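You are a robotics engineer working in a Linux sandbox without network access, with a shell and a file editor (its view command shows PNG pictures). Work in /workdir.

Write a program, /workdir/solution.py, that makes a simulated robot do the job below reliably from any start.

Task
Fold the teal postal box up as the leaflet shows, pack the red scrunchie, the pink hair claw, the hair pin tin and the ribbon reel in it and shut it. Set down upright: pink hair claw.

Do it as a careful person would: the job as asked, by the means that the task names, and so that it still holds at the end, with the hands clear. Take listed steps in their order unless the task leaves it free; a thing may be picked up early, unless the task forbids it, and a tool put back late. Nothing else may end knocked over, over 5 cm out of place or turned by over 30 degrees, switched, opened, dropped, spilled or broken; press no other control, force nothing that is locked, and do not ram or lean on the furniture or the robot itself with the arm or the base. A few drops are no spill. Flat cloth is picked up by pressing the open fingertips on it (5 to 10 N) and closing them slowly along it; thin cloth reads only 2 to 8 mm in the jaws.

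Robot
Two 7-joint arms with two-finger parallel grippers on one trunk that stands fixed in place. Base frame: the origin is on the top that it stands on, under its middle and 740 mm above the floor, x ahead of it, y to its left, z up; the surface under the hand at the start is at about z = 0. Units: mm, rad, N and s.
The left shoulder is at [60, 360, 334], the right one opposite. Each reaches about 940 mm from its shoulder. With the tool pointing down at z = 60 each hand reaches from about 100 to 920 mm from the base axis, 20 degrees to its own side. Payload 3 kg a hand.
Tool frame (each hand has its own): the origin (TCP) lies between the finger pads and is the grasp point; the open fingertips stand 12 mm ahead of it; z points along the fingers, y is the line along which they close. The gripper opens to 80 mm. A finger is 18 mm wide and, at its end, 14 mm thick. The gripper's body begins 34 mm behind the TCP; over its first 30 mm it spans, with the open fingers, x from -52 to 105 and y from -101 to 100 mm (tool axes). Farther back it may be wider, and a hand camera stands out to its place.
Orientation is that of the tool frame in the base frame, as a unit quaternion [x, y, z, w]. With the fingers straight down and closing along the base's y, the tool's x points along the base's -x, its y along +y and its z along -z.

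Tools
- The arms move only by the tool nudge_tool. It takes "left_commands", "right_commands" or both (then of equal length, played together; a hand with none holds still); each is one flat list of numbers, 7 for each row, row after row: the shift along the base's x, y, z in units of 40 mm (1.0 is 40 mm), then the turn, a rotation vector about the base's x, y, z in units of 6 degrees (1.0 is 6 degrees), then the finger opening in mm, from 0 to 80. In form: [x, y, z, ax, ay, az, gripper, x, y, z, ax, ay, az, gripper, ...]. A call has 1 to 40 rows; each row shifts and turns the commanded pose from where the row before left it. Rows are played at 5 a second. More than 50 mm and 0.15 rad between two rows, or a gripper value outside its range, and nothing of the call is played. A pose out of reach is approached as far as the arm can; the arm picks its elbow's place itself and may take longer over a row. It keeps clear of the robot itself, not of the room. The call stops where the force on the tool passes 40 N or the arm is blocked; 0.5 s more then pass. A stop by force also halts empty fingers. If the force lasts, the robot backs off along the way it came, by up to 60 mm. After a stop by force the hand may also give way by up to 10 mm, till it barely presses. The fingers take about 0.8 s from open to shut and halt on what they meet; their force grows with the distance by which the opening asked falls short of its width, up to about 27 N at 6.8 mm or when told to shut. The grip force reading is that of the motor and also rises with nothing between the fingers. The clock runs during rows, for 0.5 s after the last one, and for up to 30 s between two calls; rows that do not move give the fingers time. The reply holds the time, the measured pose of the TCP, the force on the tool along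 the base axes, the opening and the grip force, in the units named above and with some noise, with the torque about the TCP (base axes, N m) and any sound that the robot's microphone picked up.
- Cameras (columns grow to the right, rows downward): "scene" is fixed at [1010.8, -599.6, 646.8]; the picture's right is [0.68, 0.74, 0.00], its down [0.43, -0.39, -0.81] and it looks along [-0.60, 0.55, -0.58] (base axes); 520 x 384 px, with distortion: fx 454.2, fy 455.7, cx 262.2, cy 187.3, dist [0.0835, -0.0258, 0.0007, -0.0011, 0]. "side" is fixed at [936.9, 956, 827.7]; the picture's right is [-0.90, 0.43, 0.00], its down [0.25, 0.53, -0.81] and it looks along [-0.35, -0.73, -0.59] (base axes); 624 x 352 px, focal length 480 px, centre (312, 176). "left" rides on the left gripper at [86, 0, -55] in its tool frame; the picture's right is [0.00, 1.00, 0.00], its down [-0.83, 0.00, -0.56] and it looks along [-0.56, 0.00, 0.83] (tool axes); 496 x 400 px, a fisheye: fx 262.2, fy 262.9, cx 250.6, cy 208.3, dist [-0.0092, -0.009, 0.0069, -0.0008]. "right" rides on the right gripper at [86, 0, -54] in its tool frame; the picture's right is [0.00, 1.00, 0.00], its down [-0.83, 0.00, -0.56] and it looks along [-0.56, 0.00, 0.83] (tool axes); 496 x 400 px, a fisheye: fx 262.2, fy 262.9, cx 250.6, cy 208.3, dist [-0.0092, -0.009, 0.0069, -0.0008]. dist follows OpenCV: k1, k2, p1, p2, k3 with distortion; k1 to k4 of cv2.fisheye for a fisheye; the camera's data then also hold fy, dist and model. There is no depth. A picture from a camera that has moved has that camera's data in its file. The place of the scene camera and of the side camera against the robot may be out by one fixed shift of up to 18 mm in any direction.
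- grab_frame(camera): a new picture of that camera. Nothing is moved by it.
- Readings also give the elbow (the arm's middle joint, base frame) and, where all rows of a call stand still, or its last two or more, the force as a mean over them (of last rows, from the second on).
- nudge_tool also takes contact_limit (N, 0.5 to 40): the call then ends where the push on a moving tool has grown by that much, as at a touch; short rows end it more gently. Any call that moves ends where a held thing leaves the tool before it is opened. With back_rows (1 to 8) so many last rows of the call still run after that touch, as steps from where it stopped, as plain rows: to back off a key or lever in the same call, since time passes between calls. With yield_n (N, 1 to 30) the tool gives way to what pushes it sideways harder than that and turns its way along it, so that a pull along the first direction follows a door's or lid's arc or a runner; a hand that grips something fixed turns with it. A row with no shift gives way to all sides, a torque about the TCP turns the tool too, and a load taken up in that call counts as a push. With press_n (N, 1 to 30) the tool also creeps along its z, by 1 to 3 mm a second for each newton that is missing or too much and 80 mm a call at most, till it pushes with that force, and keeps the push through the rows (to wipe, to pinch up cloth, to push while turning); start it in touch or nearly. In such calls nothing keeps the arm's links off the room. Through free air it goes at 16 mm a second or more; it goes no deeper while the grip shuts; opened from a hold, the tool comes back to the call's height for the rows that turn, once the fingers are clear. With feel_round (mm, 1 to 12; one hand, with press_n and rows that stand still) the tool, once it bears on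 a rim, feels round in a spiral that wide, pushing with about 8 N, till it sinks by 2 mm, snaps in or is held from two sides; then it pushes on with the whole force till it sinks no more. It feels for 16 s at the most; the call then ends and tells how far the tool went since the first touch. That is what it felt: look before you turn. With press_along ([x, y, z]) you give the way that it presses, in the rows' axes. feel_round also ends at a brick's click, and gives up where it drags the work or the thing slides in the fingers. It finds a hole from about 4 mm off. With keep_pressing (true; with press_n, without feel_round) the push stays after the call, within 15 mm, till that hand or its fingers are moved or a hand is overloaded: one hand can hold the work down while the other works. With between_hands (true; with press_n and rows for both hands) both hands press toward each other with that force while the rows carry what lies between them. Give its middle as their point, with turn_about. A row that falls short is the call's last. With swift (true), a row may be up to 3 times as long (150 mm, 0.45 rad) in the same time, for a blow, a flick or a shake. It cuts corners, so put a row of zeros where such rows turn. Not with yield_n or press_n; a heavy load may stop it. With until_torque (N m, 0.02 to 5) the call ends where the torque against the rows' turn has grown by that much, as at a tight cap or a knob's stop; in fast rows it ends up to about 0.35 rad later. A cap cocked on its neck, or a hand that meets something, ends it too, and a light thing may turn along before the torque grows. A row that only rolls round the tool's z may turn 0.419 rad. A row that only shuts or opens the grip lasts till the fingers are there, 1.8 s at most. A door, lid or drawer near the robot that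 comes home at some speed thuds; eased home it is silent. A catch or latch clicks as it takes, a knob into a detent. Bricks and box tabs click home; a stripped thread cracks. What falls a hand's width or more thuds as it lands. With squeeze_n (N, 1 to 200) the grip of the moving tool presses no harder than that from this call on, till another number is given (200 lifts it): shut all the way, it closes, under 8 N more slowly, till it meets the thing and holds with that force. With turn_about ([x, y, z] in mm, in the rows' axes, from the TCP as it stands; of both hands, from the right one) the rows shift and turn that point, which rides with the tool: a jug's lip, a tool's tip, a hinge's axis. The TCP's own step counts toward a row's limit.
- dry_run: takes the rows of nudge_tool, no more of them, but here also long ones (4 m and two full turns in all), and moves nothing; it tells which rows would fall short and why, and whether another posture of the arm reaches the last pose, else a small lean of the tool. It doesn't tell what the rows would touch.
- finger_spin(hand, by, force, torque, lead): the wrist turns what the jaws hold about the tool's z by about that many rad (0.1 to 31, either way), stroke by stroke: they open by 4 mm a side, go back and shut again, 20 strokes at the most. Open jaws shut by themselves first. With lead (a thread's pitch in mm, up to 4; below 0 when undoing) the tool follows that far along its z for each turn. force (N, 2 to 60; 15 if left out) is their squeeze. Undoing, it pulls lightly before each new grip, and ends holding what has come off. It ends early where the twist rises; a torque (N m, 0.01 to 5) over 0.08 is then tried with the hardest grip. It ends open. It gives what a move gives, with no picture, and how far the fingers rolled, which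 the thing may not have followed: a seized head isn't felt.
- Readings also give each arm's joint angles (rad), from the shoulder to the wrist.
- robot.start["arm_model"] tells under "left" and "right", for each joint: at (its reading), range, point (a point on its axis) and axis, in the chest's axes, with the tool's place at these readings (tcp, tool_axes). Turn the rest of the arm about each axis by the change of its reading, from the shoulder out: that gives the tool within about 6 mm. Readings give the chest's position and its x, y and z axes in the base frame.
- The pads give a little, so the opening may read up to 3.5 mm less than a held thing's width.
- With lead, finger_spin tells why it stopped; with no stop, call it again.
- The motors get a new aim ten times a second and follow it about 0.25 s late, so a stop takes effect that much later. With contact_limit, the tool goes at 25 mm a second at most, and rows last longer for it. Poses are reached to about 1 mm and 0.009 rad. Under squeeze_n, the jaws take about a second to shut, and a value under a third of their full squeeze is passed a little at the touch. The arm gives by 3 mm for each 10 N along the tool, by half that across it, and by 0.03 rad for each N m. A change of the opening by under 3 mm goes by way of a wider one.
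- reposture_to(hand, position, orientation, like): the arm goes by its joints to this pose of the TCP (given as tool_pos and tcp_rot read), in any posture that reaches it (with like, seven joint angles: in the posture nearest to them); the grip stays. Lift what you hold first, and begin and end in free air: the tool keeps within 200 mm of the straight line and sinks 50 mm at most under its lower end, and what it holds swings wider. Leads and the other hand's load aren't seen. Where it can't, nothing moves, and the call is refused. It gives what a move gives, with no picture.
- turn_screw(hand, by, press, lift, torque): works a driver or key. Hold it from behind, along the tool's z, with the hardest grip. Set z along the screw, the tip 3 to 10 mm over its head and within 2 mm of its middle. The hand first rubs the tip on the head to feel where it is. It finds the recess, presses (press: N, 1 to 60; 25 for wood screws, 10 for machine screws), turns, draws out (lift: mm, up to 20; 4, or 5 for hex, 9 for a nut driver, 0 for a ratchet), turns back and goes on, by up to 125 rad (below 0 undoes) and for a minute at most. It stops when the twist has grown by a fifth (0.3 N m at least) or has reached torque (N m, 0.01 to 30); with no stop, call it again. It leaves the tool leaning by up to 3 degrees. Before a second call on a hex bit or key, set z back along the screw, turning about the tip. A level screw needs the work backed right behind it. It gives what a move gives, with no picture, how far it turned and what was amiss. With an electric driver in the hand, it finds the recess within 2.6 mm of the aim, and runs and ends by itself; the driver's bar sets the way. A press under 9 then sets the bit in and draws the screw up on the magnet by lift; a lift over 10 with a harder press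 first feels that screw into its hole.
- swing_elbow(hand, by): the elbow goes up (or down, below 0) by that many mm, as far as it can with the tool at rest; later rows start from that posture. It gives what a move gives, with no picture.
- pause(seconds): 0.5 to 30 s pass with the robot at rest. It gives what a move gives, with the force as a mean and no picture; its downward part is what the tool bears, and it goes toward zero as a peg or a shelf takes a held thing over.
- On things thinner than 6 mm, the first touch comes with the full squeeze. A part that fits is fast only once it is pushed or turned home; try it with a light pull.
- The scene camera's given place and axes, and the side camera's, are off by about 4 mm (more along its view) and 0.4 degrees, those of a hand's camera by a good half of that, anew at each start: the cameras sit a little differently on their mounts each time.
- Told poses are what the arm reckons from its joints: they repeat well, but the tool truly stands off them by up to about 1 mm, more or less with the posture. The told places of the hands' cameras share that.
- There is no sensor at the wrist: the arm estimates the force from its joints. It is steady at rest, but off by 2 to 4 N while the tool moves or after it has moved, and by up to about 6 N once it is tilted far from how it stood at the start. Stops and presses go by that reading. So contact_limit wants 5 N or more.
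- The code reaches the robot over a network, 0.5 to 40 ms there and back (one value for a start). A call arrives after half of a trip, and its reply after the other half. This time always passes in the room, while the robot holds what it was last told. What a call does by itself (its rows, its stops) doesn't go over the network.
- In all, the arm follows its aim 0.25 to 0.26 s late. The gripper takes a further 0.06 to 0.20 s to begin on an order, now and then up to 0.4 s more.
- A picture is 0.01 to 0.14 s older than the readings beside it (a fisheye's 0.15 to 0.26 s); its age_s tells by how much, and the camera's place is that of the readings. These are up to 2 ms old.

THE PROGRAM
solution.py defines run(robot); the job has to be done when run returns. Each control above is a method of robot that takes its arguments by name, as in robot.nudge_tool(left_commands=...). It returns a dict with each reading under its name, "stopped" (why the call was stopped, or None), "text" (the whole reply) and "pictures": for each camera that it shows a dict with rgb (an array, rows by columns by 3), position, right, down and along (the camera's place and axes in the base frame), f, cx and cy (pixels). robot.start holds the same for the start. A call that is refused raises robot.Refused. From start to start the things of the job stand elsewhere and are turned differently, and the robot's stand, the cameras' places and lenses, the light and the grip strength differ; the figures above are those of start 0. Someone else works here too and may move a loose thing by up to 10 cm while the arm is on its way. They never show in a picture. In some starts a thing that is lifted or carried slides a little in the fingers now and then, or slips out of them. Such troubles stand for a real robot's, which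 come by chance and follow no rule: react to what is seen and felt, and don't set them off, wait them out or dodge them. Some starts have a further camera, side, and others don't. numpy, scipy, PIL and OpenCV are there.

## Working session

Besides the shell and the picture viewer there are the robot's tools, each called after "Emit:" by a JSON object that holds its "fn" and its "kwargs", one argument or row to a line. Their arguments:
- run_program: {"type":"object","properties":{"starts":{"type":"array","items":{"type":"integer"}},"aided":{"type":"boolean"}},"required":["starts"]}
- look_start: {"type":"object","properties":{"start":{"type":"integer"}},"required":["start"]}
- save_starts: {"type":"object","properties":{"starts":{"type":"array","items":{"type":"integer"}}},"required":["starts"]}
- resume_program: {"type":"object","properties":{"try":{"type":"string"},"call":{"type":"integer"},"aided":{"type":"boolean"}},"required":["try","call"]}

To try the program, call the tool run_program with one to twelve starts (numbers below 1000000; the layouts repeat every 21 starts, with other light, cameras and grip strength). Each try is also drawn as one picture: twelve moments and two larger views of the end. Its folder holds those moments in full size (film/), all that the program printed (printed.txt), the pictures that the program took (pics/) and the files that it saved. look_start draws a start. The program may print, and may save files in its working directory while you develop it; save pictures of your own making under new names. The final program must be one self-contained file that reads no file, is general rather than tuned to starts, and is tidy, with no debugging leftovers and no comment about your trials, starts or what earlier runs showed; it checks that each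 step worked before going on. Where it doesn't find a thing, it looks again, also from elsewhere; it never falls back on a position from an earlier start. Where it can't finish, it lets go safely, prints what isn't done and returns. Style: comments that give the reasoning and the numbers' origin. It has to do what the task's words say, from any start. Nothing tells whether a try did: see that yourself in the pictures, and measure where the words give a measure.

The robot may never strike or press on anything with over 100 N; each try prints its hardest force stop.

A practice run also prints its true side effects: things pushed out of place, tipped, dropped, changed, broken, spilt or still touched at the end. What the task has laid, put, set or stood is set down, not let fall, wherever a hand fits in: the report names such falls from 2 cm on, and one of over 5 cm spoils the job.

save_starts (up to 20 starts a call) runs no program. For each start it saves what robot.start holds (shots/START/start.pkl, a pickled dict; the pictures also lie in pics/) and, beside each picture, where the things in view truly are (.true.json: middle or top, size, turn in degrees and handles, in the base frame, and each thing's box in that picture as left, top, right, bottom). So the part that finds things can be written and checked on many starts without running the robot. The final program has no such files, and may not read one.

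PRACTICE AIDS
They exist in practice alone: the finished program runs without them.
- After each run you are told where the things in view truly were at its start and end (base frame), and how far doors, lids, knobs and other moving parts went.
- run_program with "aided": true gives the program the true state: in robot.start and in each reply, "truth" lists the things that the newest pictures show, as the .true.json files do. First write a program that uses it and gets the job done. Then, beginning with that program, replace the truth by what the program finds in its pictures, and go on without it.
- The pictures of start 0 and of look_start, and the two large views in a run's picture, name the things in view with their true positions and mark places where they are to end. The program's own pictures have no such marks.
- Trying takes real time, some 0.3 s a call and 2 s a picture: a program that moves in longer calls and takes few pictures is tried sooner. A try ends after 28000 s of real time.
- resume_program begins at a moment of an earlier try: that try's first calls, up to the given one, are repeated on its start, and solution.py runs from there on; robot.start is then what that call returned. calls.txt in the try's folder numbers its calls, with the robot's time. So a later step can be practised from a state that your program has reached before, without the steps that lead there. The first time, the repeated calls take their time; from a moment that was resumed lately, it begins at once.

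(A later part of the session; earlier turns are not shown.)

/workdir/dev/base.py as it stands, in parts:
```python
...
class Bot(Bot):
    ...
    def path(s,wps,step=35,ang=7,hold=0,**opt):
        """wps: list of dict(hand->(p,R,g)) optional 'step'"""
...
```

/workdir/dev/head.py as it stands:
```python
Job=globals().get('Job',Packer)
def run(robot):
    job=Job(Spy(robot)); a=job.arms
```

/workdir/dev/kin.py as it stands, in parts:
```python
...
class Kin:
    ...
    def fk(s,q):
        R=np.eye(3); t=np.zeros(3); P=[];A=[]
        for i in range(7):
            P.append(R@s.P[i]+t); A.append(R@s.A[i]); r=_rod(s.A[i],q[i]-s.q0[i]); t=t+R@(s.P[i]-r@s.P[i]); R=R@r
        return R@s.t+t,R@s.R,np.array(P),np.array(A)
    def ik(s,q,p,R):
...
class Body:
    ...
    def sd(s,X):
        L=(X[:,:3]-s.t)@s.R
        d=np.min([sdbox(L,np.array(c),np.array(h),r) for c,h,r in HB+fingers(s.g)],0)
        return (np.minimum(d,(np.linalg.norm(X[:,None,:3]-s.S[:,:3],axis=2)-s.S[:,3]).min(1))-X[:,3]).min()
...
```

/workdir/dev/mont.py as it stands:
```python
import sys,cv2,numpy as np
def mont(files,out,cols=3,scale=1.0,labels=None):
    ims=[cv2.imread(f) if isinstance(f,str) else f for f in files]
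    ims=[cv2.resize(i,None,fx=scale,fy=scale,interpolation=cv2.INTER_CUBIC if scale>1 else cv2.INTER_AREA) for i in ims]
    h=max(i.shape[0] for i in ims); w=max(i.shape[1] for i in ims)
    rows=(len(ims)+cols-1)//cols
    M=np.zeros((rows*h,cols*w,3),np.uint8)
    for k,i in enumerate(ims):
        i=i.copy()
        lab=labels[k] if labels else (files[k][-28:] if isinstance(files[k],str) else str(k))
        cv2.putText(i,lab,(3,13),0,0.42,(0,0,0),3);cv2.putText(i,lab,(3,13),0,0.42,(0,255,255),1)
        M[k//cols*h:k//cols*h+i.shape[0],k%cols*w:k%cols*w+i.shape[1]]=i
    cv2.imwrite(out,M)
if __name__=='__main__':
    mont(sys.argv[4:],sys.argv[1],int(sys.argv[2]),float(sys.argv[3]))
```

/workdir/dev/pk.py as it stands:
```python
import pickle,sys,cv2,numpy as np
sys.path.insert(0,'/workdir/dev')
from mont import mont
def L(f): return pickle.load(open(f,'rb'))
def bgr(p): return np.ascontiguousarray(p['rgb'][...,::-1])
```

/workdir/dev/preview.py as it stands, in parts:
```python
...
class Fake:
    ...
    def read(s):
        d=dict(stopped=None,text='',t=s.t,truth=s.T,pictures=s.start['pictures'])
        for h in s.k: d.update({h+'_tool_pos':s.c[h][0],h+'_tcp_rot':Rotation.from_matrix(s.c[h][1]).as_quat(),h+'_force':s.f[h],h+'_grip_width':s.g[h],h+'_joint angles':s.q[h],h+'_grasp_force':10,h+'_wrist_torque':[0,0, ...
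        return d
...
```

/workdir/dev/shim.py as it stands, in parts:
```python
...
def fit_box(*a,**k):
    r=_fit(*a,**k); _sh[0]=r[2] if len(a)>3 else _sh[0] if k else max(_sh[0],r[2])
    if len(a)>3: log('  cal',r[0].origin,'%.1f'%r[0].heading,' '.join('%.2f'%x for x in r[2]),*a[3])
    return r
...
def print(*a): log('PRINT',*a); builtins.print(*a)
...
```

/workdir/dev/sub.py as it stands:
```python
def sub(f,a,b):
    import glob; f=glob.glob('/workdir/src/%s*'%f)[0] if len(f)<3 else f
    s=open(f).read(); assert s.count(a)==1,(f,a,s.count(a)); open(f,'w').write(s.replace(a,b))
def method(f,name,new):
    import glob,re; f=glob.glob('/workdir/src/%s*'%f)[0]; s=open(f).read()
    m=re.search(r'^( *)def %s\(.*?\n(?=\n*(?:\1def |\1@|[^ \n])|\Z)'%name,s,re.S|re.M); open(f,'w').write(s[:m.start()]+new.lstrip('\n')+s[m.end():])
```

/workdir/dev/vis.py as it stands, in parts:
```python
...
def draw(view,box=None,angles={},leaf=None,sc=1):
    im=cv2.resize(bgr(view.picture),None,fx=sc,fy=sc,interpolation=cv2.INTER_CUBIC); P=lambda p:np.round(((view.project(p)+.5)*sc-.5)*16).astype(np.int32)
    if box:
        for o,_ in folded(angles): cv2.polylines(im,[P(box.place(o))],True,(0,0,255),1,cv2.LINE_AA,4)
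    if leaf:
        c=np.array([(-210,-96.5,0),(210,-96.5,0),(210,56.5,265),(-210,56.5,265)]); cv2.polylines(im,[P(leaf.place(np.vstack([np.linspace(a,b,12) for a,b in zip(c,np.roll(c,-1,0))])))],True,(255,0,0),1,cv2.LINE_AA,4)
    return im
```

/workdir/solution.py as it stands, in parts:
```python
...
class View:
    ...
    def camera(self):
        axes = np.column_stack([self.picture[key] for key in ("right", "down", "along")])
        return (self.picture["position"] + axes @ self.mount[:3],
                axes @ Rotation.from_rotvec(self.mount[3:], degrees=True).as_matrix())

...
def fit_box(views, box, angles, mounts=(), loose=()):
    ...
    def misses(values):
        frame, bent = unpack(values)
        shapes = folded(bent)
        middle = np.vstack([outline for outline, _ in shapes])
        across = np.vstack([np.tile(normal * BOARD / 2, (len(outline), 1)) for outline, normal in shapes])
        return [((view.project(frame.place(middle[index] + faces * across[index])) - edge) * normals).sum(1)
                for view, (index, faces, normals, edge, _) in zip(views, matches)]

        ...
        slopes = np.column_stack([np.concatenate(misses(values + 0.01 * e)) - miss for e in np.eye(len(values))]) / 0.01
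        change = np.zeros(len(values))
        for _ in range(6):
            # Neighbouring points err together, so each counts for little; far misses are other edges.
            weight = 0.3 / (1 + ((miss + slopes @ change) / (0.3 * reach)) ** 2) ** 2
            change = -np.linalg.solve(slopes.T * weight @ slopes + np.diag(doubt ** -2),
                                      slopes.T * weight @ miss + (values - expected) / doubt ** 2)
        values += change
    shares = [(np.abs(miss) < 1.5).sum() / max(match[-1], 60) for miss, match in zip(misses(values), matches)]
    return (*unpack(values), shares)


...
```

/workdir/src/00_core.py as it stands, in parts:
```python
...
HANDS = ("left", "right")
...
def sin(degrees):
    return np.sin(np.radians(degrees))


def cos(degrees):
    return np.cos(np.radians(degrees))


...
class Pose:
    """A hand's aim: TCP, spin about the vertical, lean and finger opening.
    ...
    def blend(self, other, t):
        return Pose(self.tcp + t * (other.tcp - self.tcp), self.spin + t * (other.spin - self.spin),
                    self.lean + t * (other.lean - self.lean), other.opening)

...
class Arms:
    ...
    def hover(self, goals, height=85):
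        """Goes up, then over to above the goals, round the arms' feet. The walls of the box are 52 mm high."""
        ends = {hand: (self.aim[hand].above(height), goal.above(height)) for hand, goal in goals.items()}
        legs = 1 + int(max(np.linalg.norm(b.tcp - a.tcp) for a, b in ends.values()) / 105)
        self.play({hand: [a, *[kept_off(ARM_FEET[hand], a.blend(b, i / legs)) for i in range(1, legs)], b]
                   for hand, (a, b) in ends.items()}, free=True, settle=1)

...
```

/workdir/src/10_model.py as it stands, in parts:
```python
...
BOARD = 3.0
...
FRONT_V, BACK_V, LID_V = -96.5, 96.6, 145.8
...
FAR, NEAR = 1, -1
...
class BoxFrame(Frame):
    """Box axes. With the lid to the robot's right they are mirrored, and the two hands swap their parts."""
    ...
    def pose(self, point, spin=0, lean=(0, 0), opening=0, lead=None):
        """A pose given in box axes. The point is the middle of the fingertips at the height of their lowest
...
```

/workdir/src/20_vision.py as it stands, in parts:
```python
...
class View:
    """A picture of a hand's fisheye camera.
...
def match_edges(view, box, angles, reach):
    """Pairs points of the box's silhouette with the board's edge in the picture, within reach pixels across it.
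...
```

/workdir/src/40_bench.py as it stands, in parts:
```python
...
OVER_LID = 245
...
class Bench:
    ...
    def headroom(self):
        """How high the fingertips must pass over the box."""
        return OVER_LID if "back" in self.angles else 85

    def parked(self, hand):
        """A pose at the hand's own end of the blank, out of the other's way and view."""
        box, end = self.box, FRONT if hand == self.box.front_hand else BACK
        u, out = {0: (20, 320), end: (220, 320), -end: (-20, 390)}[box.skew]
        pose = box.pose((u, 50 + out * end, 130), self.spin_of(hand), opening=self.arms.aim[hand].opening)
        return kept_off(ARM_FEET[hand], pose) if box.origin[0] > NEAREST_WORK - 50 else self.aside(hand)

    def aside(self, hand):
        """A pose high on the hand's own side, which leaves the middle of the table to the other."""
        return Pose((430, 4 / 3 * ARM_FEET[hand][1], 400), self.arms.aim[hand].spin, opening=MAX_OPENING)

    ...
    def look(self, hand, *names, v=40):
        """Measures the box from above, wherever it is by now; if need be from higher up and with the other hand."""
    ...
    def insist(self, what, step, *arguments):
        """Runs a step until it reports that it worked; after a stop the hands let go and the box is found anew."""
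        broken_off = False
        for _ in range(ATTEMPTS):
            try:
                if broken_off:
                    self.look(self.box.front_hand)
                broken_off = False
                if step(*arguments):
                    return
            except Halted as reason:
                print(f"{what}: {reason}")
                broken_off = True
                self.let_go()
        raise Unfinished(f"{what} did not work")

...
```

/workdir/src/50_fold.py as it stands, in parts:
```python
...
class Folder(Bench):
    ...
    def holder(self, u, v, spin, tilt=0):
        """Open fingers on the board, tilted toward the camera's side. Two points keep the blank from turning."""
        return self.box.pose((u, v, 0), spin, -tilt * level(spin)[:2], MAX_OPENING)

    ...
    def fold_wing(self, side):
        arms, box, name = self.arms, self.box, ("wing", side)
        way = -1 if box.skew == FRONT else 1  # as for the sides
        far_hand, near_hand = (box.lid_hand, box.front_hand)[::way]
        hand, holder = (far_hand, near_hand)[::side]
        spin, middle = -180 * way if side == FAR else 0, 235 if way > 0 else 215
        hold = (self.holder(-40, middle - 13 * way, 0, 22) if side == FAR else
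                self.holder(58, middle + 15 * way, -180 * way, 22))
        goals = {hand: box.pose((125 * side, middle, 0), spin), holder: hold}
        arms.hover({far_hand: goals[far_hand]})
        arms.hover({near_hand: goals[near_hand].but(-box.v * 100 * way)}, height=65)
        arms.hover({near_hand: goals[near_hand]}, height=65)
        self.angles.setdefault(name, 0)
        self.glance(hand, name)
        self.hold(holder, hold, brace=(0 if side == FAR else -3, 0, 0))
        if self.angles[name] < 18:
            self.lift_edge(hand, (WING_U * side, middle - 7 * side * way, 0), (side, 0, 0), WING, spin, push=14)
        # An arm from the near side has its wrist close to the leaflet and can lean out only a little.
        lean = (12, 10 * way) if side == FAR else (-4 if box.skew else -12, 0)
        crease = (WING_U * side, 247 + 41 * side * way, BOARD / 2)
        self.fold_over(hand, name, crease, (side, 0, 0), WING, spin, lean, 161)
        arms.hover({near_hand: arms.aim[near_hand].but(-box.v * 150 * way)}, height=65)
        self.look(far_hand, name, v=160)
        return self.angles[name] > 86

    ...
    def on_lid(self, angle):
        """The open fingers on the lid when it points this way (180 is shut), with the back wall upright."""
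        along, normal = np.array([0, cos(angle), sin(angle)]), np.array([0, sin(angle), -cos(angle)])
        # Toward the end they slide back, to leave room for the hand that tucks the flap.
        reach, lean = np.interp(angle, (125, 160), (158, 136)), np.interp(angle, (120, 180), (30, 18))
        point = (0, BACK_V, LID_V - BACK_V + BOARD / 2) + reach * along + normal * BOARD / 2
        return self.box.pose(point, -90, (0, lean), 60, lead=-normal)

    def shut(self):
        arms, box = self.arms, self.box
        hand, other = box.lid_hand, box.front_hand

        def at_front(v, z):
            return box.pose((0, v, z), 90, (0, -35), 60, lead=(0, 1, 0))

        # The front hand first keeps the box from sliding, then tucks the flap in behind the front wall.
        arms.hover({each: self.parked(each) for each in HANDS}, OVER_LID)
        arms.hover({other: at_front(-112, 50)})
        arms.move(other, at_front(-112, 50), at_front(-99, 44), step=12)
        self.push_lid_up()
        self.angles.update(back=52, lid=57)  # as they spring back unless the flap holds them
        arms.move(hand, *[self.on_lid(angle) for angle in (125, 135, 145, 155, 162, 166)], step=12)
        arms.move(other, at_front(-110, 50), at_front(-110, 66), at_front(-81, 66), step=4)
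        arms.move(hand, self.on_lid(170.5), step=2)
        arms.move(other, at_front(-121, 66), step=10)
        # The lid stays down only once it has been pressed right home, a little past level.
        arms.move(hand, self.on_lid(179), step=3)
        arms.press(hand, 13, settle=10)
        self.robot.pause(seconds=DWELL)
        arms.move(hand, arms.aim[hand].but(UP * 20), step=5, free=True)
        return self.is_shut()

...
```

```bash
cd /workdir && cat dev/vis.py; sh dev/brief 088 | head -120
```

```text
import sys,glob,time; sys.path.insert(0,'/workdir/dev')
from pk import *
for _f in sorted(glob.glob('/workdir/src/[0-3]*.py')): exec(compile(open(_f).read(),_f,'exec'))
np.set_printoptions(precision=2,suppress=True,linewidth=200)
def draw(view,box=None,angles={},leaf=None,sc=1):
    im=cv2.resize(bgr(view.picture),None,fx=sc,fy=sc,interpolation=cv2.INTER_CUBIC); P=lambda p:np.round(((view.project(p)+.5)*sc-.5)*16).astype(np.int32)
    if box:
        for o,_ in folded(angles): cv2.polylines(im,[P(box.place(o))],True,(0,0,255),1,cv2.LINE_AA,4)
    if leaf:
        c=np.array([(-210,-96.5,0),(210,-96.5,0),(210,56.5,265),(-210,56.5,265)]); cv2.polylines(im,[P(leaf.place(np.vstack([np.linspace(a,b,12) for a,b in zip(c,np.roll(c,-1,0))])))],True,(255,0,0),1,cv2.LINE_AA,4)
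    return im
== 088_start10
l36:blank  @476,-52 l43:blank  @482,-50 g58:side 0/0 
#75 t145 glance:raise_side 0.85 box 472 -44 -178.5 err -6.0 -1.0 -0.2 side 32/35
l82:side 84/84 @477,-47 
#86 t178 glance:raise_side 0.88 box 479 -49 -178.2 err 0.9 4.6 -0.3 side 0/-0
STOP 94 stopped in row 4 (left hand): the force on the tool passed its limit at 40 N
PRINT raising the near side: the board has slid away
STOP 102 stopped in row 2 (left hand): the force on the tool passed its limit at 40 N
l106:nsist  @497,-46 g110:side 6/5 g127:side 34/31 l134:side 82/83 @501,-46 g137: l150:ear 84/79 ear 84/79 @499,-44 g153: l168:ear 91/86 ear 88/86 @499,-44 g171: g188:inner 9/6 
TXT 209 heard: click, click
l222:tow  @490,32 g226:wing 0/0 
STOP 235 stopped in row 11 (right hand): the force on the tool passed its limit at 40 N
g245:wing 26/27 
STOP 249 stopped in row 6 (right hand): the force on the tool passed its limit at 40 N
l257:wing 57/59 @513,36 g261:wing 56/59 g265:wing 47/58 l274:wing 95/96 @514,36 l279:tow  @484,32 g283:wing 0/1 g300:wing 27/26 l309:wing 98/93 @484,29 g312:flap 2/0 g324:flap 20/18 l334:flap 77/81 @485,30 l354:back 35/41 @482,31 l356:back 35/41 @483,34 360:reel 364:reel 
STOP 370 stopped in row 5 (right hand): the force on the tool changed by as much as was asked; the commanded pose now lies on the row's line, as far along as th
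374:reel 378:tin 382:tin 392:tin 397:scrun 401:scrun 411:scrun 415:claw 420:claw 432:claw 436:claw 446:claw l448:back 36/41 @483,32 
lid search 90.0
l465:_shut  @483,26 
lid search 86.0
l473:place  @164,-101 
#486 t1005 end real 1201 box 164 -102 0.2 LS90 RS90 LFE90 RFE90 LBE91 RBE93 FW89 WT86 IW93 BW88 LID94 LW93 RW96 FL86 |F 357 -327 416.3 f -2 -1 -1 g80 |K 355 126
== 088_start13
l13:blank  @530,50 g28:side 0/0 g45:side 36/38 l52:side 84/84 @529,52 g56:side 0/0 g73:side 30/28 l80:side 83/82 @531,53 g83: l96:ear 83/79 ear 88/79 @532,54 g99: l114:ear 84/86 ear 84/86 @531,52 g117: g134:inner 11/9 
TXT 154 heard: click, click
l170:tow  @525,-30 g174:wing 0/0 
STOP 184 stopped in row 1 (left hand): the force on the tool passed its limit at 40 N
#188 t398 glance:fold_over 0.47 box 528 -25 -2.9 err -0.9 2.3 0.4 wing 24/1 BAD
PRINT folding the near wing: the box is not where it was
l193:nsist  @530,-29 
TXT 195 right hand row 2 (row 2: the arm would meet the other arm; short by 22.0 mm and 0.017 rad)
PRINT folding the near wing: the arm can: row 2 (row 2: the arm would meet the other arm; short by 22.0 mm and 0.017 rad)
l200:nsist  @530,-29 
TXT 202 right hand row 2 (row 2: the arm would meet the other arm; short by 8.0 mm and 0.0 rad)
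PRINT folding the near wing: the arm can: row 2 (row 2: the arm would meet the other arm; short by 8.0 mm and 0.0 rad)
TXT 204 right hand row 2 (row 2: the arm would meet the other arm; short by 4.0 mm and 0.0 rad)
l208:nsist  @529,-29 
TXT 210 right hand row 2 (row 2: the arm would meet the other arm; short by 6.0 mm and 0.0 rad)
TXT 211 right hand row 1 (row 1: the arm would meet the other arm; short by 33.0 mm and 0.035 rad)
PRINT folding the near wing: the arm can: row 1 (row 1: the arm would meet the other arm; short by 33.0 mm and 0.035 rad)
l216:nsist  @529,-28 g220:wing 0/1 g232:wing 6/6 l235:wing 11/6 @529,-27 g239:wing 6/6 g251:wing 23/23 l260:wing 94/95 @529,-28 g264:wing 0/1 g281:wing 30/30 l291:wing 97/92 @527,-27 g294:flap 2/0 g306:flap 22/19 
#315 t629 look:fold_flap 0.83 box 526 -29 -3.9 err -0.9 -4.5 -0.0 flap 73/79
l335:back 37/41 @528,-31 l337:back 36/41 @527,-31 341:reel 345:reel 
STOP 351 stopped in row 5 (right hand): the force on the tool changed by as much as was asked; the commanded pose now lies on the row's line, as far along as th
355:reel 359:tin 363:tin 373:tin 377:scrun 381:scrun 391:scrun 395:claw 399:claw 409:claw l411:back 37/41 @528,-30 
lid search 88.0
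l428:_shut  @527,-23 
lid search 86.0
#429 t853 end real 1074 box 529 -27 -4.1 LS91 RS90 LFE90 RFE90 LBE91 RBE91 FW89 WT89 IW90 BW88 LID94 LW95 RW92 FL85 |F 20 -273 244.7 f -1 -0 1 g60 |K 0 -4 251.7
== 088_start14
l13:blank  @530,79 g27:side 0/0 
#44 t78 glance:raise_side 0.78 box 523 70 4.6 err -6.4 -4.9 0.2 side 35/37
l51:side 84/85 @528,75 g55:side 0/0 g72:side 29/27 l79:side 83/82 @530,78 g82: l95:ear 84/79 ear 84/79 @529,77 g98: l113:ear 91/86 ear 84/86 @529,78 g116: g133:inner 11/6 
TXT 158 heard: click, click
l171:tow  @543,-0 g175:wing 0/0 
STOP 185 stopped in row 1 (left hand): the force on the tool passed its limit at 40 N
g189:wing 0/0 l193:wing 0/0 @545,3 g197:wing 0/0 
STOP 207 stopped in row 1 (left hand): the force on the tool passed its limit at 40 N
g211:wing 0/0 l214:wing 0/0 @549,3 
#218 t449 glance:fold_wing 0.46 box 549 3 6.9 err 1.0 0.9 0.3 wing 0/0 BAD
PRINT folding the near wing: the box is not where it was
l223:nsist  @549,-0 g227:wing 0/0 
STOP 242 stopped in row 2 (right hand): the force on the tool passed its limit at 40 N
l247:nsist  @551,1 g251:wing 23/24 g255:wing 23/24 l264:wing 94/95 @552,3 g268:wing 0/1 g285:wing 25/25 l295:wing 95/91 @553,4 g298:flap 3/1 g310:flap 19/17 l320:flap 76/78 @552,4 l340:back 38/41 @552,1 l342:back 37/41 @552,1 346:reel 350:reel 360:reel 364:tin 368:tin 378:tin 382:scrun 386:scrun 396:scrun 400:claw 404:claw 414:claw l416:back 38/41 @552,3 
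lid search 88.0
#434 t877 look:is_shut 0.62 box 553 11 7.1 err 1.5 4.7 0.2
lid search 86.0
#435 t877 end real 1068 box 552 6 6.9 LS90 RS90 LFE90 RFE90 LBE94 RBE93 FW89 WT89 IW91 BW88 LID94 LW94 RW91 FL86 |F 20 -274 244.6 f -1 -0 1 g60 |K -0 -4 252.0 f
== 088_start29
l13:blank  @558,120 g27:side 0/0 g44:side 36/37 l51:side 83/84 @556,122 g55:side 0/-0 g72:side 31/29 l79:side 83/83 @559,123 g82: l95:ear 84/79 ear 84/79 @561,122 g98: l113:ear 91/86 ear 84/86 @560,122 g116: g133:inner 11/14 
TXT 155 heard: click, click
l171:tow  @461,13 g175:wing 0/0 g192:wing 26/26 l201:wing 95/95 @463,16 g205:wing 0/1 g217:wing 22/20 
#226 t475 look:fold_wing 0.75 box 459 12 -41.4 err 2.0 -6.1 0.4 wing 97/93
g229:flap 2/0 g241:flap 22/20 
#250 t526 look:fold_flap 0.84 box 460 15 -42.0 err 0.6 -5.2 -0.2 flap 73/79
l270:back 36/41 @460,13 l275:tow  @524,35 l277:back 35/39 @525,35 282:reel 286:reel 296:reel 300:tin 304:tin 314:tin 319:scrun 323:scrun 333:scrun 337:claw 341:claw 351:claw l353:back 37/39 @525,36 
STOP 360 stopped in row 16 (left hand): the arm was blocked (hand on something outside)
STOP 361 stopped in row 3 (left hand): the arm was blocked (hand on something outside)
STOP 362 stopped in row 2 (right hand): the arm was blocked (hand on something outside)
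#368 t756 look:insist 0.45 box 525 36 -8.6 err -0.4 -21.5 -0.4  BAD
#370 t758 look:insist 0.45 box 525 36 -8.6 err -0.4 -21.5 -0.4  BAD
#372 t762 look:insist 0.37 box 525 36 -8.6 err -0.3 -21.7 -0.4  BAD
PRINT FAILED the box was lost from sight
#373 t762 end real 984 box 528 57 -8.2 LS91 RS89 LFE90 RFE90 LBE89 RBE89 FW89 WT89 IW90 BW50 LID45 LW95 RW93 FL21 |F 18 -291 244.9 f -1 1 1 g80 |K 0 18 331.7 f
== 088_start40
l13:blank  @487,-58 g27:side 0/0 g44:side 36/37 l51:side 84/84 @485,-60 g55:side 0/-0 g72:side 31/29 l80:side 83/82 @486,-62 g83: 
STOP 92 stopped in row 6 (left hand): the force on the tool passed its limit at 40 N
l98:ear 84/79 ear 88/78 @486,-63 g101: 
STOP 111 stopped in row 6 (right hand): the force on the tool passed its limit at 40 N
l118:ear 88/85 ear 96/86 @483,-63 g121: g138:inner 18/20 
TXT 163 heard: click, click
l174:tow  @600,-171 g178:wing 0/1 g195:wing 26/25 l204:wing 95/95 @601,-170 g208:wing 0/1 g220:wing 21/21 l230:wing 97/94 @601,-171 g233:flap 2/0 g245:flap 18/16 l254:flap 78/79 @605,-173 
TXT 258 left hand row 10 (row 10: the arm would meet the other arm; short by 6.0 mm and 0.0 rad)
TXT 259 left hand row 1 (row 1: the arm would meet the other arm; short by 11.0 mm and 0.0 rad)
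PRINT raising the back wall: the arm can: row 1 (row 1: the arm would meet the other arm; short by 11.0 mm and 0.0 rad)
TXT 260 left hand row 4 (row 4: the arm would meet the other arm; short by 7.0 mm and 0.0 rad)
TXT 261 left hand row 1 (row 1: the arm would meet the other arm; short by 11.0 mm and 0.0 rad)
l266:nsist  @606,-174 
TXT 270 left hand row 11 (row 11: the arm would meet the other arm; short by 5.0 mm and 0.0 rad)
TXT 271 left hand row 1 (row 1: the arm would meet the other arm; short by 11.0 mm and 0.0 rad)
PRINT raising the back wall: the arm can: row 1 (row 1: the arm would meet the other arm; short by 11.0 mm and 0.0 rad)
TXT 272 left hand row 4 (row 4: the arm would meet the other arm; short by 11.0 mm and 0.0 rad)
l276:nsist  @609,-174 
TXT 280 left hand row 13 (row 13: the arm would meet the other arm; short by 5.0 mm and 0.0 rad)
TXT 281 left hand row 1 (row 1: the arm would meet the other arm; short by 9.0 mm and 0.0 rad)
PRINT raising the back wall: the arm can: row 1 (row 1: the arm would meet the other arm; short by 9.0 mm and 0.0 rad)
TXT 282 left hand row 3 (row 3: the arm would meet the other arm; short by 13.0 mm and 0.0 rad)
l287:nsist  @614,-185 
TXT 291 left hand row 13 (row 13: the arm would meet the other arm; short by 5.0 mm and 0.0 rad)
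TXT 292 left hand row 1 (row 1: the arm would meet the other arm; short by 10.0 mm and 0.0 rad)
PRINT raising the back wall: the arm can: row 1 (row 1: the arm would meet the other arm; short by 10.0 mm and 0.0 rad)
TXT 293 left hand row 4 (row 4: the arm would meet the other arm; short by 14.0 mm and 0.0 rad)
l297:nsist  @614,-185 
TXT 301 left hand row 14 (row 14: the arm would meet the other arm; short by 3.0 mm and 0.0 rad)
TXT 302 left hand row 1 (row 1: the arm would meet the other arm; short by 7.0 mm and 0.017 rad)
TXT 303 left hand row 1 (row 1: the arm would meet the other arm; short by 7.0 mm and 0.017 rad)
TXT 304 left hand row 1 (row 1: the arm would meet the other arm; short by 7.0 mm and 0.0 rad)
TXT 305 left hand row 1 (row 1: the arm would meet the other arm; short by 7.0 mm and 0.0 rad)
PRINT raising the back wall: the arm can: row 1 (row 1: the arm would meet the other arm; short by 7.0 mm and 0.0 rad)
TXT 306 left hand row 4 (row 4: the arm would meet the other arm; short by 13.0 mm and 0.0 rad)
```

```bash
cd /workdir && cat > tmp/e.py <<'E'
import sys; sys.path.insert(0,'dev')
from vis import *
o=[]
for f in sys.argv[1:]:
    p,T,m,b,A=L(glob.glob(f)[0]); v=View(p,m); box=BoxFrame(*b); A={k:(0 if k==('wing',-1) else x) for k,x in A.items()}
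    box,A,sh=fit_box([v],box,A); print(sh)
    im=draw(v,box,A,sc=1.6); i,fa,n,e,sh=match_edges(v,box,A,2)
    for q in e: cv2.circle(im,tuple(np.round(q*1.6).astype(int)),2,(0,255,255),-1)
    print(len(e),sh); o.append(im)
cv2.imwrite('tmp/a.png',np.hstack(o))
E
python3 tmp/e.py 'runs/088_start14/s218*' 'runs/088_start13/s188*'
```

```text
[np.float64(0.46060606060606063)]
272 330
[np.float64(0.46900269541778977)]
272 372
```

View /workdir/tmp/a.png

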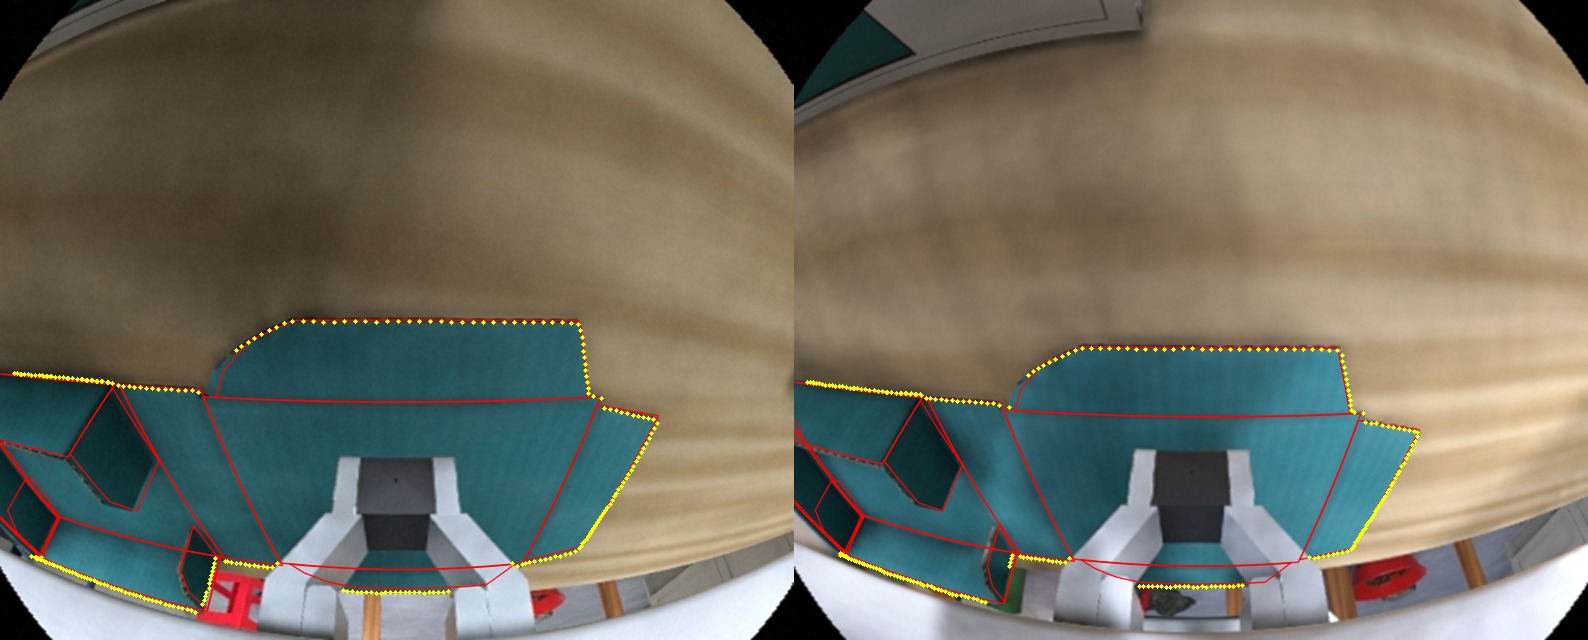

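```bash
cd /workdir && cp -r src tmp/src_088 && python3 - <<'E'
import sys; sys.path.insert(0,'dev')
from sub import *
sub('20','''    shares = [(np.abs(miss) < 1.5).sum() / max(match[-1], 60) for miss, match in zip(misses(values), matches)]
''','''    # On an edge means within 1.5 pixels of it or, from close by, within as many as 1.3 mm make.
    shares = [(np.abs(miss) < max(1.5, 1.3 * view.focal[0] / view.camera()[0][2])).sum() / max(match[-1], 60)
              for view, miss, match in zip(views, misses(values), matches)]
''')
E
for u in 58 40 28; do sed "s/self.holder(58, middle/self.holder($u, middle/" src/50_fold.py > tmp/f.py; cat src/[0-4]*.py tmp/f.py src/[6-8]*.py dev/shim.py dev/head.py tmp/body > solution.py; echo "u=$u"; ARMS=25 J3=0.3 python3 dev/preview.py 13 10 8 19 | tr ';' '\n' | grep -i "t=\|nearwing" | cut -c1-200; done
```

```text
u=58
u=40
u=28multiprocessing.pool.RemoteTraceback: 
"""
Traceback (most recent call last):
  File "/workdir/dev/preview.py", line 54, in preview
    v=[int(x) for x in a.split(',')]; lay=json.load(open('/workdir/dev/layouts.json'))[str(v[0]%21)]
                                          ~~~~~~~~~~~~~~~~~~~~~~~~~~~~~~~~~~~~~~~~~~~~^^^^^^^^^^^^^^
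KeyError: '13'
"""

The above exception was the direct cause of the following exception:

Traceback (most recent call last):
  File "/workdir/dev/preview.py", line 94, in <module>
    for r in mp.Pool(2).imap(preview,sys.argv[1:]): print(r)
             ~~~~~~~~~~~~~~~^^^^^^^^^^^^^^^^^^^^^^
KeyError: '13'
multiprocessing.pool.RemoteTraceback: 
"""
Traceback (most recent call last):
  File "/workdir/dev/preview.py", line 54, in preview
    v=[int(x) for x in a.split(',')]; lay=json.load(open('/workdir/dev/layouts.json'))[str(v[0]%21)]
                                          ~~~~~~~~~~~~~~~~~~~~~~~~~~~~~~~~~~~~~~~~~~~~^^^^^^^^^^^^^^
KeyError: '13'
"""

The above exception was the direct cause of the following exception:

Traceback (most recent call last):
  File "/workdir/dev/preview.py", line 94, in <module>
    for r in mp.Pool(2).imap(preview,sys.argv[1:]): print(r)
             ~~~~~~~~~~~~~~~^^^^^^^^^^^^^^^^^^^^^^
KeyError: '13'
multiprocessing.pool.RemoteTraceback: 
"""
Traceback (most recent call last):
  File "/workdir/dev/preview.py", line 54, in preview
    v=[int(x) for x in a.split(',')]; lay=json.load(open('/workdir/dev/layouts.json'))[str(v[0]%21)]
                                          ~~~~~~~~~~~~~~~~~~~~~~~~~~~~~~~~~~~~~~~~~~~~^^^^^^^^^^^^^^
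KeyError: '13'
"""

The above exception was the direct cause of the following exception:

Traceback (most recent call last):
  File "/workdir/dev/preview.py", line 94, in <module>
    for r in mp.Pool(2).imap(preview,sys.argv[1:]): print(r)
             ~~~~~~~~~~~~~~~^^^^^^^^^^^^^^^^^^^^^^
KeyError: '13'
```

```bash
cd /workdir && python3 -c "
import json; print(list(json.load(open('dev/layouts.json'))))"; for u in 58 40 28; do sed "s/self.holder(58, middle/self.holder($u, middle/" src/50_fold.py > tmp/f.py; cat src/[0-4]*.py tmp/f.py src/[6-8]*.py dev/shim.py dev/head.py tmp/body > solution.py; echo "u=$u"; ARMS=25 J3=0.3 python3 dev/preview.py 5 16 8 19 2>&1| tr ';' '\n' | grep -i "nearwing" | cut -c1-200; done
```

```text
['0', '19', '2', '8', '6', '1', '16', '3', '7', '5', '9', '12']
u=58
 nearwing:view_box arms=15@735
u=40
 nearwing:fold_over arms=23@1171
 nearwing:fold_wing arms=24@1198
 nearwing:fold_over arms=24@1171
 nearwing:view_box arms=15@735
 nearwing:hold arms=24@922
 nearwing:fold_over arms=10@1174
 nearwing:fold_wing arms=10@1198
u=28
 nearwing:hold arms=14@922
 nearwing:fold_over arms=12@1171
 nearwing:fold_wing arms=13@1198
 nearwing:hold arms=20@922
 nearwing:fold_over arms=12@1171
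 nearwing:view_box arms=15@735
 nearwing:hold arms=14@922
 nearwing:fold_over arms=0@1174
 nearwing:fold_wing arms=0@1198
```

```bash
cd /workdir && python3 - <<'E'
import sys; sys.path.insert(0,'dev')
from sub import *
sub('50','''        hold = (self.holder(-40, middle - 13 * way, 0, 22) if side == FAR else
                self.holder(58, middle + 15 * way, -180 * way, 22))
''','''        # The holder stands as near as the wrists allow: by the lid's other crease, the whole lid would tip up.
        hold = self.holder(-39 * side, middle - 14 * side * way, 0 if side == FAR else -180 * way, 22)
''')
sub('50','''        self.hold(holder, hold, brace=(0 if side == FAR else -3, 0, 0))
''','''        self.hold(holder, hold, 25, brace=(0 if side == FAR else -3, 0, 0))
''')
sub('40','''                if broken_off:
                    self.look(self.box.front_hand)
''','''                if broken_off:
                    self.look(self.box.front_hand)
                    self.park()
''')
sub('40','''    def aside(self, hand):''','''    def park(self):
        self.arms.hover({hand: self.parked(hand) for hand in HANDS}, self.headroom())

    def aside(self, hand):''')
sub('50','''        arms.hover({each: self.parked(each) for each in HANDS}, OVER_LID)
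''','''        self.park()
''')
E
python3 dev/h.py 088_start29 354 366; python3 dev/near.py 088_start29 360 361 362; cat dev/h.py dev/near.py
```

```text
354 t720.6 l [598.8, 398.6, 257.2] f[-0.1, 1.6, -0.7] g80.0 r [504.7, -233.5, 257.4] f[2.3, 1.5, 0.0] g79.6
355 t723.4 l [598.8, 398.9, 257.2] f[2.0, 0.5, 1.1] g80.0 r [505.4, -89.2, 100.1] f[-1.7, 1.1, -1.2] g59.6
356 t725.1 l [598.8, 398.7, 257.2] f[1.5, -0.4, -0.5] g80.0 r [507.1, -76.9, 47.9] f[-2.6, -0.3, 0.5] g59.6
357 t727.4 l [578.7, 391.3, 259.9] f[0.7, -1.9, -1.5] g60.0 r [507.3, -76.8, 48.1] f[-2.5, -0.2, 0.6] g59.6
358 t733.3 l [530.9, 75.9, 203.4] f[1.1, -2.7, -1.8] g60.0 r [507.3, -76.9, 48.1] f[-2.0, -0.4, 0.6] g59.6
359 t736.8 l [519.0, -2.7, 99.9] f[0.7, -0.8, 2.6] g60.0 r [507.3, -76.8, 48.1] f[-2.8, -0.6, 0.6] g59.6
360 t741.4 l [518.8, -2.3, 99.7] f[1.3, -1.5, 0.2] g60.0 r [509.3, -66.7, 69.9] f[-1.7, 1.6, -0.1] g59.6
361 t742.4 l [518.7, -2.1, 100.0] f[1.3, -1.1, -0.4] g60.0 r [509.1, -63.9, 69.6] f[-1.9, 0.0, 0.2] g59.6
362 t743.3 l [518.7, -2.1, 100.0] f[0.9, -1.3, 0.1] g60.0 r [509.6, -63.5, 69.6] f[-1.4, 0.5, 0.2] g59.5
363 t744.4 l [518.5, -2.0, 114.3] f[-0.1, -2.9, -2.3] g74.0 r [509.6, -63.2, 69.7] f[-1.4, 1.1, 0.8] g59.6
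364 t745.9 l [518.8, -1.6, 115.2] f[1.1, 2.1, 1.3] g74.0 r [509.2, -63.6, 115.5] f[-2.7, -3.1, -1.1] g73.6
365 t747.6 l [534.9, 107.4, 114.3] f[0.1, -1.6, -0.2] g73.9 r [493.2, -171.1, 115.6] f[0.7, 2.2, -0.8] g73.6
366 t751.3 l [599.6, 398.9, 256.8] f[-0.2, -0.2, 0.9] g74.0 r [530.9, 76.9, 263.6] f[0.4, 1.1, -0.3] g79.6
360 arms 9 [437.  11. 321.  58.] [ 420. -108.  284.   58.] self 333 269 xmax [array([627.,  41., 191.,   0.]), array([609., -84., 110.,   0.])]
   [0.489, 0.445, 0.161, 2.169, 0.625, 0.435, -1.649] [-0.438, 0.717, 0.951, 2.417, 0.531, -0.044, -1.672]
   ['stopped in row 16 (left hand): the arm was blocked (hand on something outside); the commanded pose is now the measured one']
361 arms 7 [437.  11. 321.  58.] [ 420. -105.  284.   58.] self 333 269 xmax [array([627.,  41., 191.,   0.]), array([608., -81., 109.,   0.])]
   [0.489, 0.445, 0.161, 2.169, 0.625, 0.436, -1.649] [-0.429, 0.719, 0.948, 2.414, 0.531, -0.044, -1.667]
   ['stopped in row 3 (left hand): the arm was blocked (hand on something outside); the commanded pose is now the measured one']
362 arms 6 [437.  11. 321.  58.] [ 421. -105.  284.   58.] self 333 271 xmax [array([627.,  41., 191.,   0.]), array([609., -81., 110.,   0.])]
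   [0.489, 0.445, 0.161, 2.169, 0.625, 0.436, -1.649] [-0.426, 0.719, 0.946, 2.41, 0.529, -0.045, -1.663]
   ['stopped in row 2 (right hand): the arm was blocked (hand on something outside); the commanded pose is now the measured one']
import sys,glob; sys.path.insert(0,'/workdir/dev')
from pk import *; import numpy as np
a=sys.argv[1:]; run=sorted(glob.glob('/workdir/runs/%s*'%('' if a[0]=='-' else a[0])))[-1]
def H(f):
    f=open(f,'rb')
    while f.peek(1): yield pickle.load(f)
for n,d in H(run+'/hist.pkl'):
    if int(a[1])<=n<=int(a[2]):
        print(n,'t%.1f'%d['t'],*[f"{h[0]} {d[h+'_tool_pos']} f{d[h+'_force']} g{d[h+'_grip_width']}" for h in (a[3:] or ('left','right'))])
import sys,glob; sys.path.insert(0,'/workdir/dev')
from pk import *; from kin import *
np.set_printoptions(precision=2,suppress=True,linewidth=200)
a=sys.argv[1:]; run=sorted(glob.glob('/workdir/runs/%s*'%a[0]))[-1]
def H(f):
    f=open(f,'rb')
    while f.peek(1): yield pickle.load(f)
st=L('/workdir/shots/0/start.pkl'); K={h:Kin(st,h) for h in('left','right')}
for n,d in H(run+'/hist.pkl'):
    if str(n) in a[1:]:
        B={h:Body(K[h],np.array(d[h+'_joint angles']),d[h+'_grip_width']) for h in K}
        l,r=B['left'],B['right']; D=np.linalg.norm(l.X[:,None,:3]-r.X[:,:3],axis=2)-l.X[:,3:]-r.X[:,3]; i,j=np.unravel_index(D.argmin(),D.shape)
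        print(n,'arms %.0f'%D.min(),l.X[i].round(),r.X[j].round(),'self %.0f %.0f'%(l.selfd(),r.selfd()),'xmax',[(b.M[(b.M[:,0]+b.M[:,3]).argmax()]).round() for b in(l,r)])
        print('  ',d['left_joint angles'],d['right_joint angles']); print('  ',[x[:300] for x in d['text'].split('\n') if 'short' in x or 'stopped' in x or 'leant' in x])
```

```bash
cd /workdir && pv(){ cat src/[0-4]*.py tmp/f.py src/[6-8]*.py dev/shim.py dev/head.py tmp/body > solution.py; ARMS=$2 J3=0.3 python3 dev/preview.py $3 2>&1| tr ';' '\n' | grep -i "$1\| t=" | cut -c1-150 | sed 's/ t=.*tow [0-9]*.*/:/' | tr '\n' ' '; echo; }; sed -i 's/\[:1100\]/[:int(os.environ.get("LEN",9100))]/' dev/preview.py; cp src/50_fold.py tmp/f.py; pv thelid:shut 90 "5 16 8 19 0 9"; sed "s/np.interp(angle, (120, 180), (30, 18))/np.interp(angle, (168, 180), (30, 18))/" src/50_fold.py > tmp/f.py; pv thelid:shut 90 "5 16 8 19 0 9"
```

```text
5:  thelid:shut arms=8@1311 16:  thelid:shut arms=8@1311 8:  thelid:shut arms=-3@1311 19:  thelid:shut arms=8@1311 0:  thelid:shut arms=8@1311 9:  thelid:shut arms=8@1311 
5:  thelid:shut arms=15@1311 16:  thelid:shut arms=11@1311 8:  thelid:shut arms=-7@1311 19:  thelid:shut arms=19@1311 0:  thelid:shut arms=19@1311 9:  thelid:shut arms=19@1311 
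```

```bash
cd /workdir && cat dev/kin.py; sed -n 1309,1312p solution.py
```

```text
import numpy as np
from scipy.spatial.transform import Rotation
def _rod(a,t):
    K=np.array([[0,-a[2],a[1]],[a[2],0,-a[0]],[-a[1],a[0],0]]); return np.eye(3)+np.sin(t)*K+(1-np.cos(t))*K@K
import os; J3=float(os.environ.get('J3',0))
class Kin:
    def __init__(s,start,h):
        m=start['arm_model'][h]; c=np.array(start['chest position'])
        s.q0=np.array(m['at']); s.rng=np.array(m['range']); s.P=np.array(m['point'])+c; s.A=np.array(m['axis']); s.A/=np.linalg.norm(s.A,axis=1)[:,None]
        s.t=np.array(m['tcp'])+c; s.R=Rotation.from_matrix(np.array(m['tool_axes']).T).as_matrix(); s.h=h
    def fk(s,q):
        R=np.eye(3); t=np.zeros(3); P=[];A=[]
        for i in range(7):
            P.append(R@s.P[i]+t); A.append(R@s.A[i]); r=_rod(s.A[i],q[i]-s.q0[i]); t=t+R@(s.P[i]-r@s.P[i]); R=R@r
        return R@s.t+t,R@s.R,np.array(P),np.array(A)
    def ik(s,q,p,R):
        q=q.copy()
        for it in range(25):
            t,Rt,P,A=s.fk(q); e=np.r_[(p-t)/1000,0.3*Rotation.from_matrix(R@Rt.T).as_rotvec()]
            if np.abs(e).max()<2e-4 and it: break
            J=np.vstack([np.cross(A,(t-P)/1000).T,0.3*A.T]); Ji=J.T@np.linalg.inv(J@J.T+1e-4*np.eye(6))
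            z=np.eye(7)[2]*(J3-q[2])*0.7*(it<4)+0.3*(np.clip(q,s.rng[:,0]+0.15,s.rng[:,1]-0.15)-q)
            dq=Ji@e+(np.eye(7)-Ji@J)@z; q=np.clip(q+dq/max(1,np.abs(dq).max()/0.2),s.rng[:,0],s.rng[:,1])
        return q,np.abs(e).max()*1000
def boxpts(c,h,R=np.eye(3),d=12):
    g=[np.linspace(-x,x,max(2,int(2*x/d)+1)) for x in h]; G=np.stack(np.meshgrid(*g),-1).reshape(-1,3)
    G=G[(np.abs(np.abs(G)-h)<1e-6).sum(1)>=2]; return c+G@R.T
CAMR=_rod([0,1,0],np.radians(-34))
HB=[((0,0,-47),(20,101,13),np.eye(3)),((0,0,-83),(24,101,23),np.eye(3)),((0,0,-85),(31,35,23),np.eye(3)),((-41,0,-65),(11,16,21),np.eye(3)),((93,0,-65),(12,12,12),CAMR),((55,0,-80),(32,5,12),np.eye(3)),((0,-70,-115),(8,31,10),np.eye(3))]
HP=np.vstack([boxpts(np.array(c),np.array(h,float),R) for c,h,R in HB])
def fingers(g): return [((0,s*(g/2+7),3),(9,7,9),np.eye(3)) for s in(-1,1)]+[((0,s*(g/2+16),-26),(10.5,10,8),np.eye(3)) for s in(-1,1)]
def sdbox(X,c,h,R):
    d=np.abs((X-c)@R)-h; return np.linalg.norm(np.maximum(d,0),axis=-1)+np.minimum(d.max(-1),0)
class Body:
    def __init__(s,kin,q,g):
        t,R,P,A=kin.fk(q); s.t,s.R,s.g=t,R,g
        seg=lambda a,b,r,n:[(*(a+(b-a)*k),r) for k in np.linspace(0,1,n)]
        T=lambda *x:t+R@np.array(x,float)
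        S=seg(T(0,0,-145),T(0,0,-245),47,5)+[(*T(-45,45,-128),24),(*T(-58,58,-124),18)]
        fa=P[4]-A[4]*(A[4]@(P[4]-P[3]))
        s6=A[5]*(1 if kin.h=='left' else -1)
        S+=seg(T(0,0,-207),P[5],54,3)+[(*(P[5]-s6*70),58)]+seg(P[5]-s6*70,(P[5]+fa)/2,50,4)+seg((P[5]+fa)/2,fa,62,4)+[(*(P[3]+k*A[3]*50),62) for k in(-1,1)]
        s.nfore=len(S)
        S+=seg(P[2],P[1],68,5)+seg(P[0],P[0]-[0,0,240],75,4)
        s.S=np.array(S); s.H=t+HP@R.T
        s.F=t+np.vstack([boxpts(np.array(c),np.array(h,float),r,9) for c,h,r in fingers(g)])@R.T
        s.X=np.vstack([s.S,np.c_[np.vstack([s.H,s.F]),np.zeros(len(s.H)+len(s.F))]])
        s.M=np.vstack([s.X[:s.nfore],s.X[len(S):]])
    def sd(s,X):
        L=(X[:,:3]-s.t)@s.R
        d=np.min([sdbox(L,np.array(c),np.array(h),r) for c,h,r in HB+fingers(s.g)],0)
        return (np.minimum(d,(np.linalg.norm(X[:,None,:3]-s.S[:,:3],axis=2)-s.S[:,3]).min(1))-X[:,3]).min()
    def selfd(s):
        X=np.vstack([s.S[:11],s.X[len(s.S):]]); S=s.S[-6:]
        return (np.linalg.norm(X[:,None,:3]-S[:,:3],axis=2)-S[:,3]-X[:,3:]).min()
def leaflet_sd(X,c,yaw):
    R=_rod([0,0,1],np.radians(yaw)); L=(X[:,:3]-[c[0],c[1],0])@R
    n=np.array([0,-0.866,0.5])
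    d=np.stack([np.abs(L[:,0])-210,L[:,2]-265,(L-[0,-96.5,0])@n,L[:,1]-96.5],1)
    return (np.hypot(np.maximum(d[:,0],0),np.maximum(d[:,1:].max(1),0))+np.minimum(d.max(1),0)-X[:,3]).min()
        arms.move(hand, *[self.on_lid(angle) for angle in (125, 135, 145, 155, 162, 166)], step=12)
        arms.move(other, at_front(-110, 50), at_front(-110, 66), at_front(-81, 66), step=4)
        arms.move(hand, self.on_lid(170.5), step=2)
        arms.move(other, at_front(-121, 66), step=10)
```

```bash
cd /workdir && cat > dev/two.py <<'E'
import sys,glob,json; sys.path.insert(0,'/workdir/dev')
from pk import *; from kin import *
for _f in sorted(glob.glob('/workdir/src/[0-8]*.py')): exec(compile(open(_f).read(),_f,'exec'))
np.set_printoptions(precision=2,suppress=True,linewidth=200)
st=L('/workdir/shots/0/start.pkl'); K={h:Kin(st,h) for h in HANDS}
import kin
def solve(h,poses,j3):
    kin.J3=j3; q=K[h].q0.copy(); t,R=K[h].fk(q)[:2]; a=Pose(t,0)
    for b in poses:
        for s in np.linspace(0,1,12)[1:]:
            p=a.blend(b,s); q,e=K[h].ik(q,p.tcp,p.axes)
        a=b
    return q,Body(K[h],q,b.opening),e
def gap(a,b): return min(a.sd(b.X),b.sd(a.X))
def wrists(a,b): return (np.linalg.norm(a.S[:,None,:3]-b.S[:,:3],axis=2)-a.S[:,3:]-b.S[:,3]).min()
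E
cat > tmp/e.py <<'E'
import sys; sys.path.insert(0,'dev')
from two import *
for b in ((525,36,-8.6),(529,-27,-4),(552,6,7),(483,30,182),(600,-150,8),(470,0,0),(580,0,0)):
    box=BoxFrame(b[:2],b[2]); o=''
    for ll,fl,du in ((20,35,0),(27,35,0),(27,40,0),(27,45,0),(27,35,20),(27,35,-20),(35,45,0)):
        angle=170.5; along, normal = np.array([0, cos(angle), sin(angle)]), np.array([0, sin(angle), -cos(angle)])
        point = (du, BACK_V, LID_V - BACK_V + BOARD / 2) + 136 * along + normal * BOARD / 2
        k=box.pose(point,-90,(0,ll),60,lead=-normal); f=box.pose((-du,-81,66),90,(0,-fl),60,lead=(0,1,0))
        o+=' |'
        for j3 in(0,.3,.95):
            qk,bk,_=solve(box.lid_hand,[box.pose((0,300,250),-90),k],0.2); qf,bf,e=solve(box.front_hand,[box.pose((0,-300,250),90),f],j3)
            o+=' %3d'%wrists(bk,bf)
        o+=' (%d q6 %.1f)'%(gap(bk,bf),qf[5])
    print('%-16s'%str(b),o)
E
python3 tmp/e.py
```

```text
(525, 36, -8.6)   |  -5  -6   7 (7 q6 -0.0) |  -8  -9  20 (18 q6 -0.0) |  15  16  17 (17 q6 -0.1) |  40  41  29 (28 q6 -0.1) | -16 -16  23 (20 q6 -0.1) |   7   5  24 (20 q6 -0.0) |  50  51  46 (34 q6 -0.1)
(529, -27, -4)    |  23  21  15 (8 q6 0.1) |  15  13  16 (16 q6 0.1) |  39  37  28 (23 q6 0.1) |  62  61  48 (28 q6 0.2) |   2   1  12 (12 q6 0.1) |  34  31  26 (20 q6 0.1) |  61  61  53 (34 q6 0.2)
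(552, 6, 7)       |  32  28  44 (8 q6 0.3) |  20  18  42 (18 q6 0.3) |  42  39  50 (23 q6 0.3) |  64  62  62 (28 q6 0.3) |   9   8  44 (20 q6 0.3) |  39  34  47 (20 q6 0.4) |  58  56  70 (34 q6 0.3)
(483, 30, 182)    |  32  30  15 (8 q6 0.1) |  16  15   4 (4 q6 0.1) |  40  39  28 (23 q6 0.2) |  63  63  55 (28 q6 0.3) |   2   1  -2 (-2 q6 0.1) |  36  34  16 (16 q6 0.1) |  58  58  53 (34 q6 0.3)
(600, -150, 8)    |  41  45  74 (8 q6 0.6) |  59  65  80 (18 q6 0.6) |  69  74  94 (23 q6 0.6) |  79  83 110 (28 q6 0.6) |  63  60  74 (20 q6 0.5) |  46  51  74 (20 q6 0.6) |  98 101 110 (34 q6 0.6)
(470, 0, 0)       |  23  22   6 (6 q6 0.1) |   4   3  -4 (-4 q6 0.1) |  28  28  18 (18 q6 0.1) |  52  52  45 (28 q6 0.2) |  -7  -7 -10 (-10 q6 0.1) |  23  21   6 (6 q6 0.1) |  52  52  48 (34 q6 0.2)
(580, 0, 0)       |  19  16  43 (8 q6 0.2) |  15  13  49 (18 q6 0.2) |  37  35  54 (23 q6 0.2) |  59  57  63 (28 q6 0.2) |   5   5  52 (20 q6 0.2) |  33  29  52 (20 q6 0.3) |  61  60  76 (34 q6 0.2)
```

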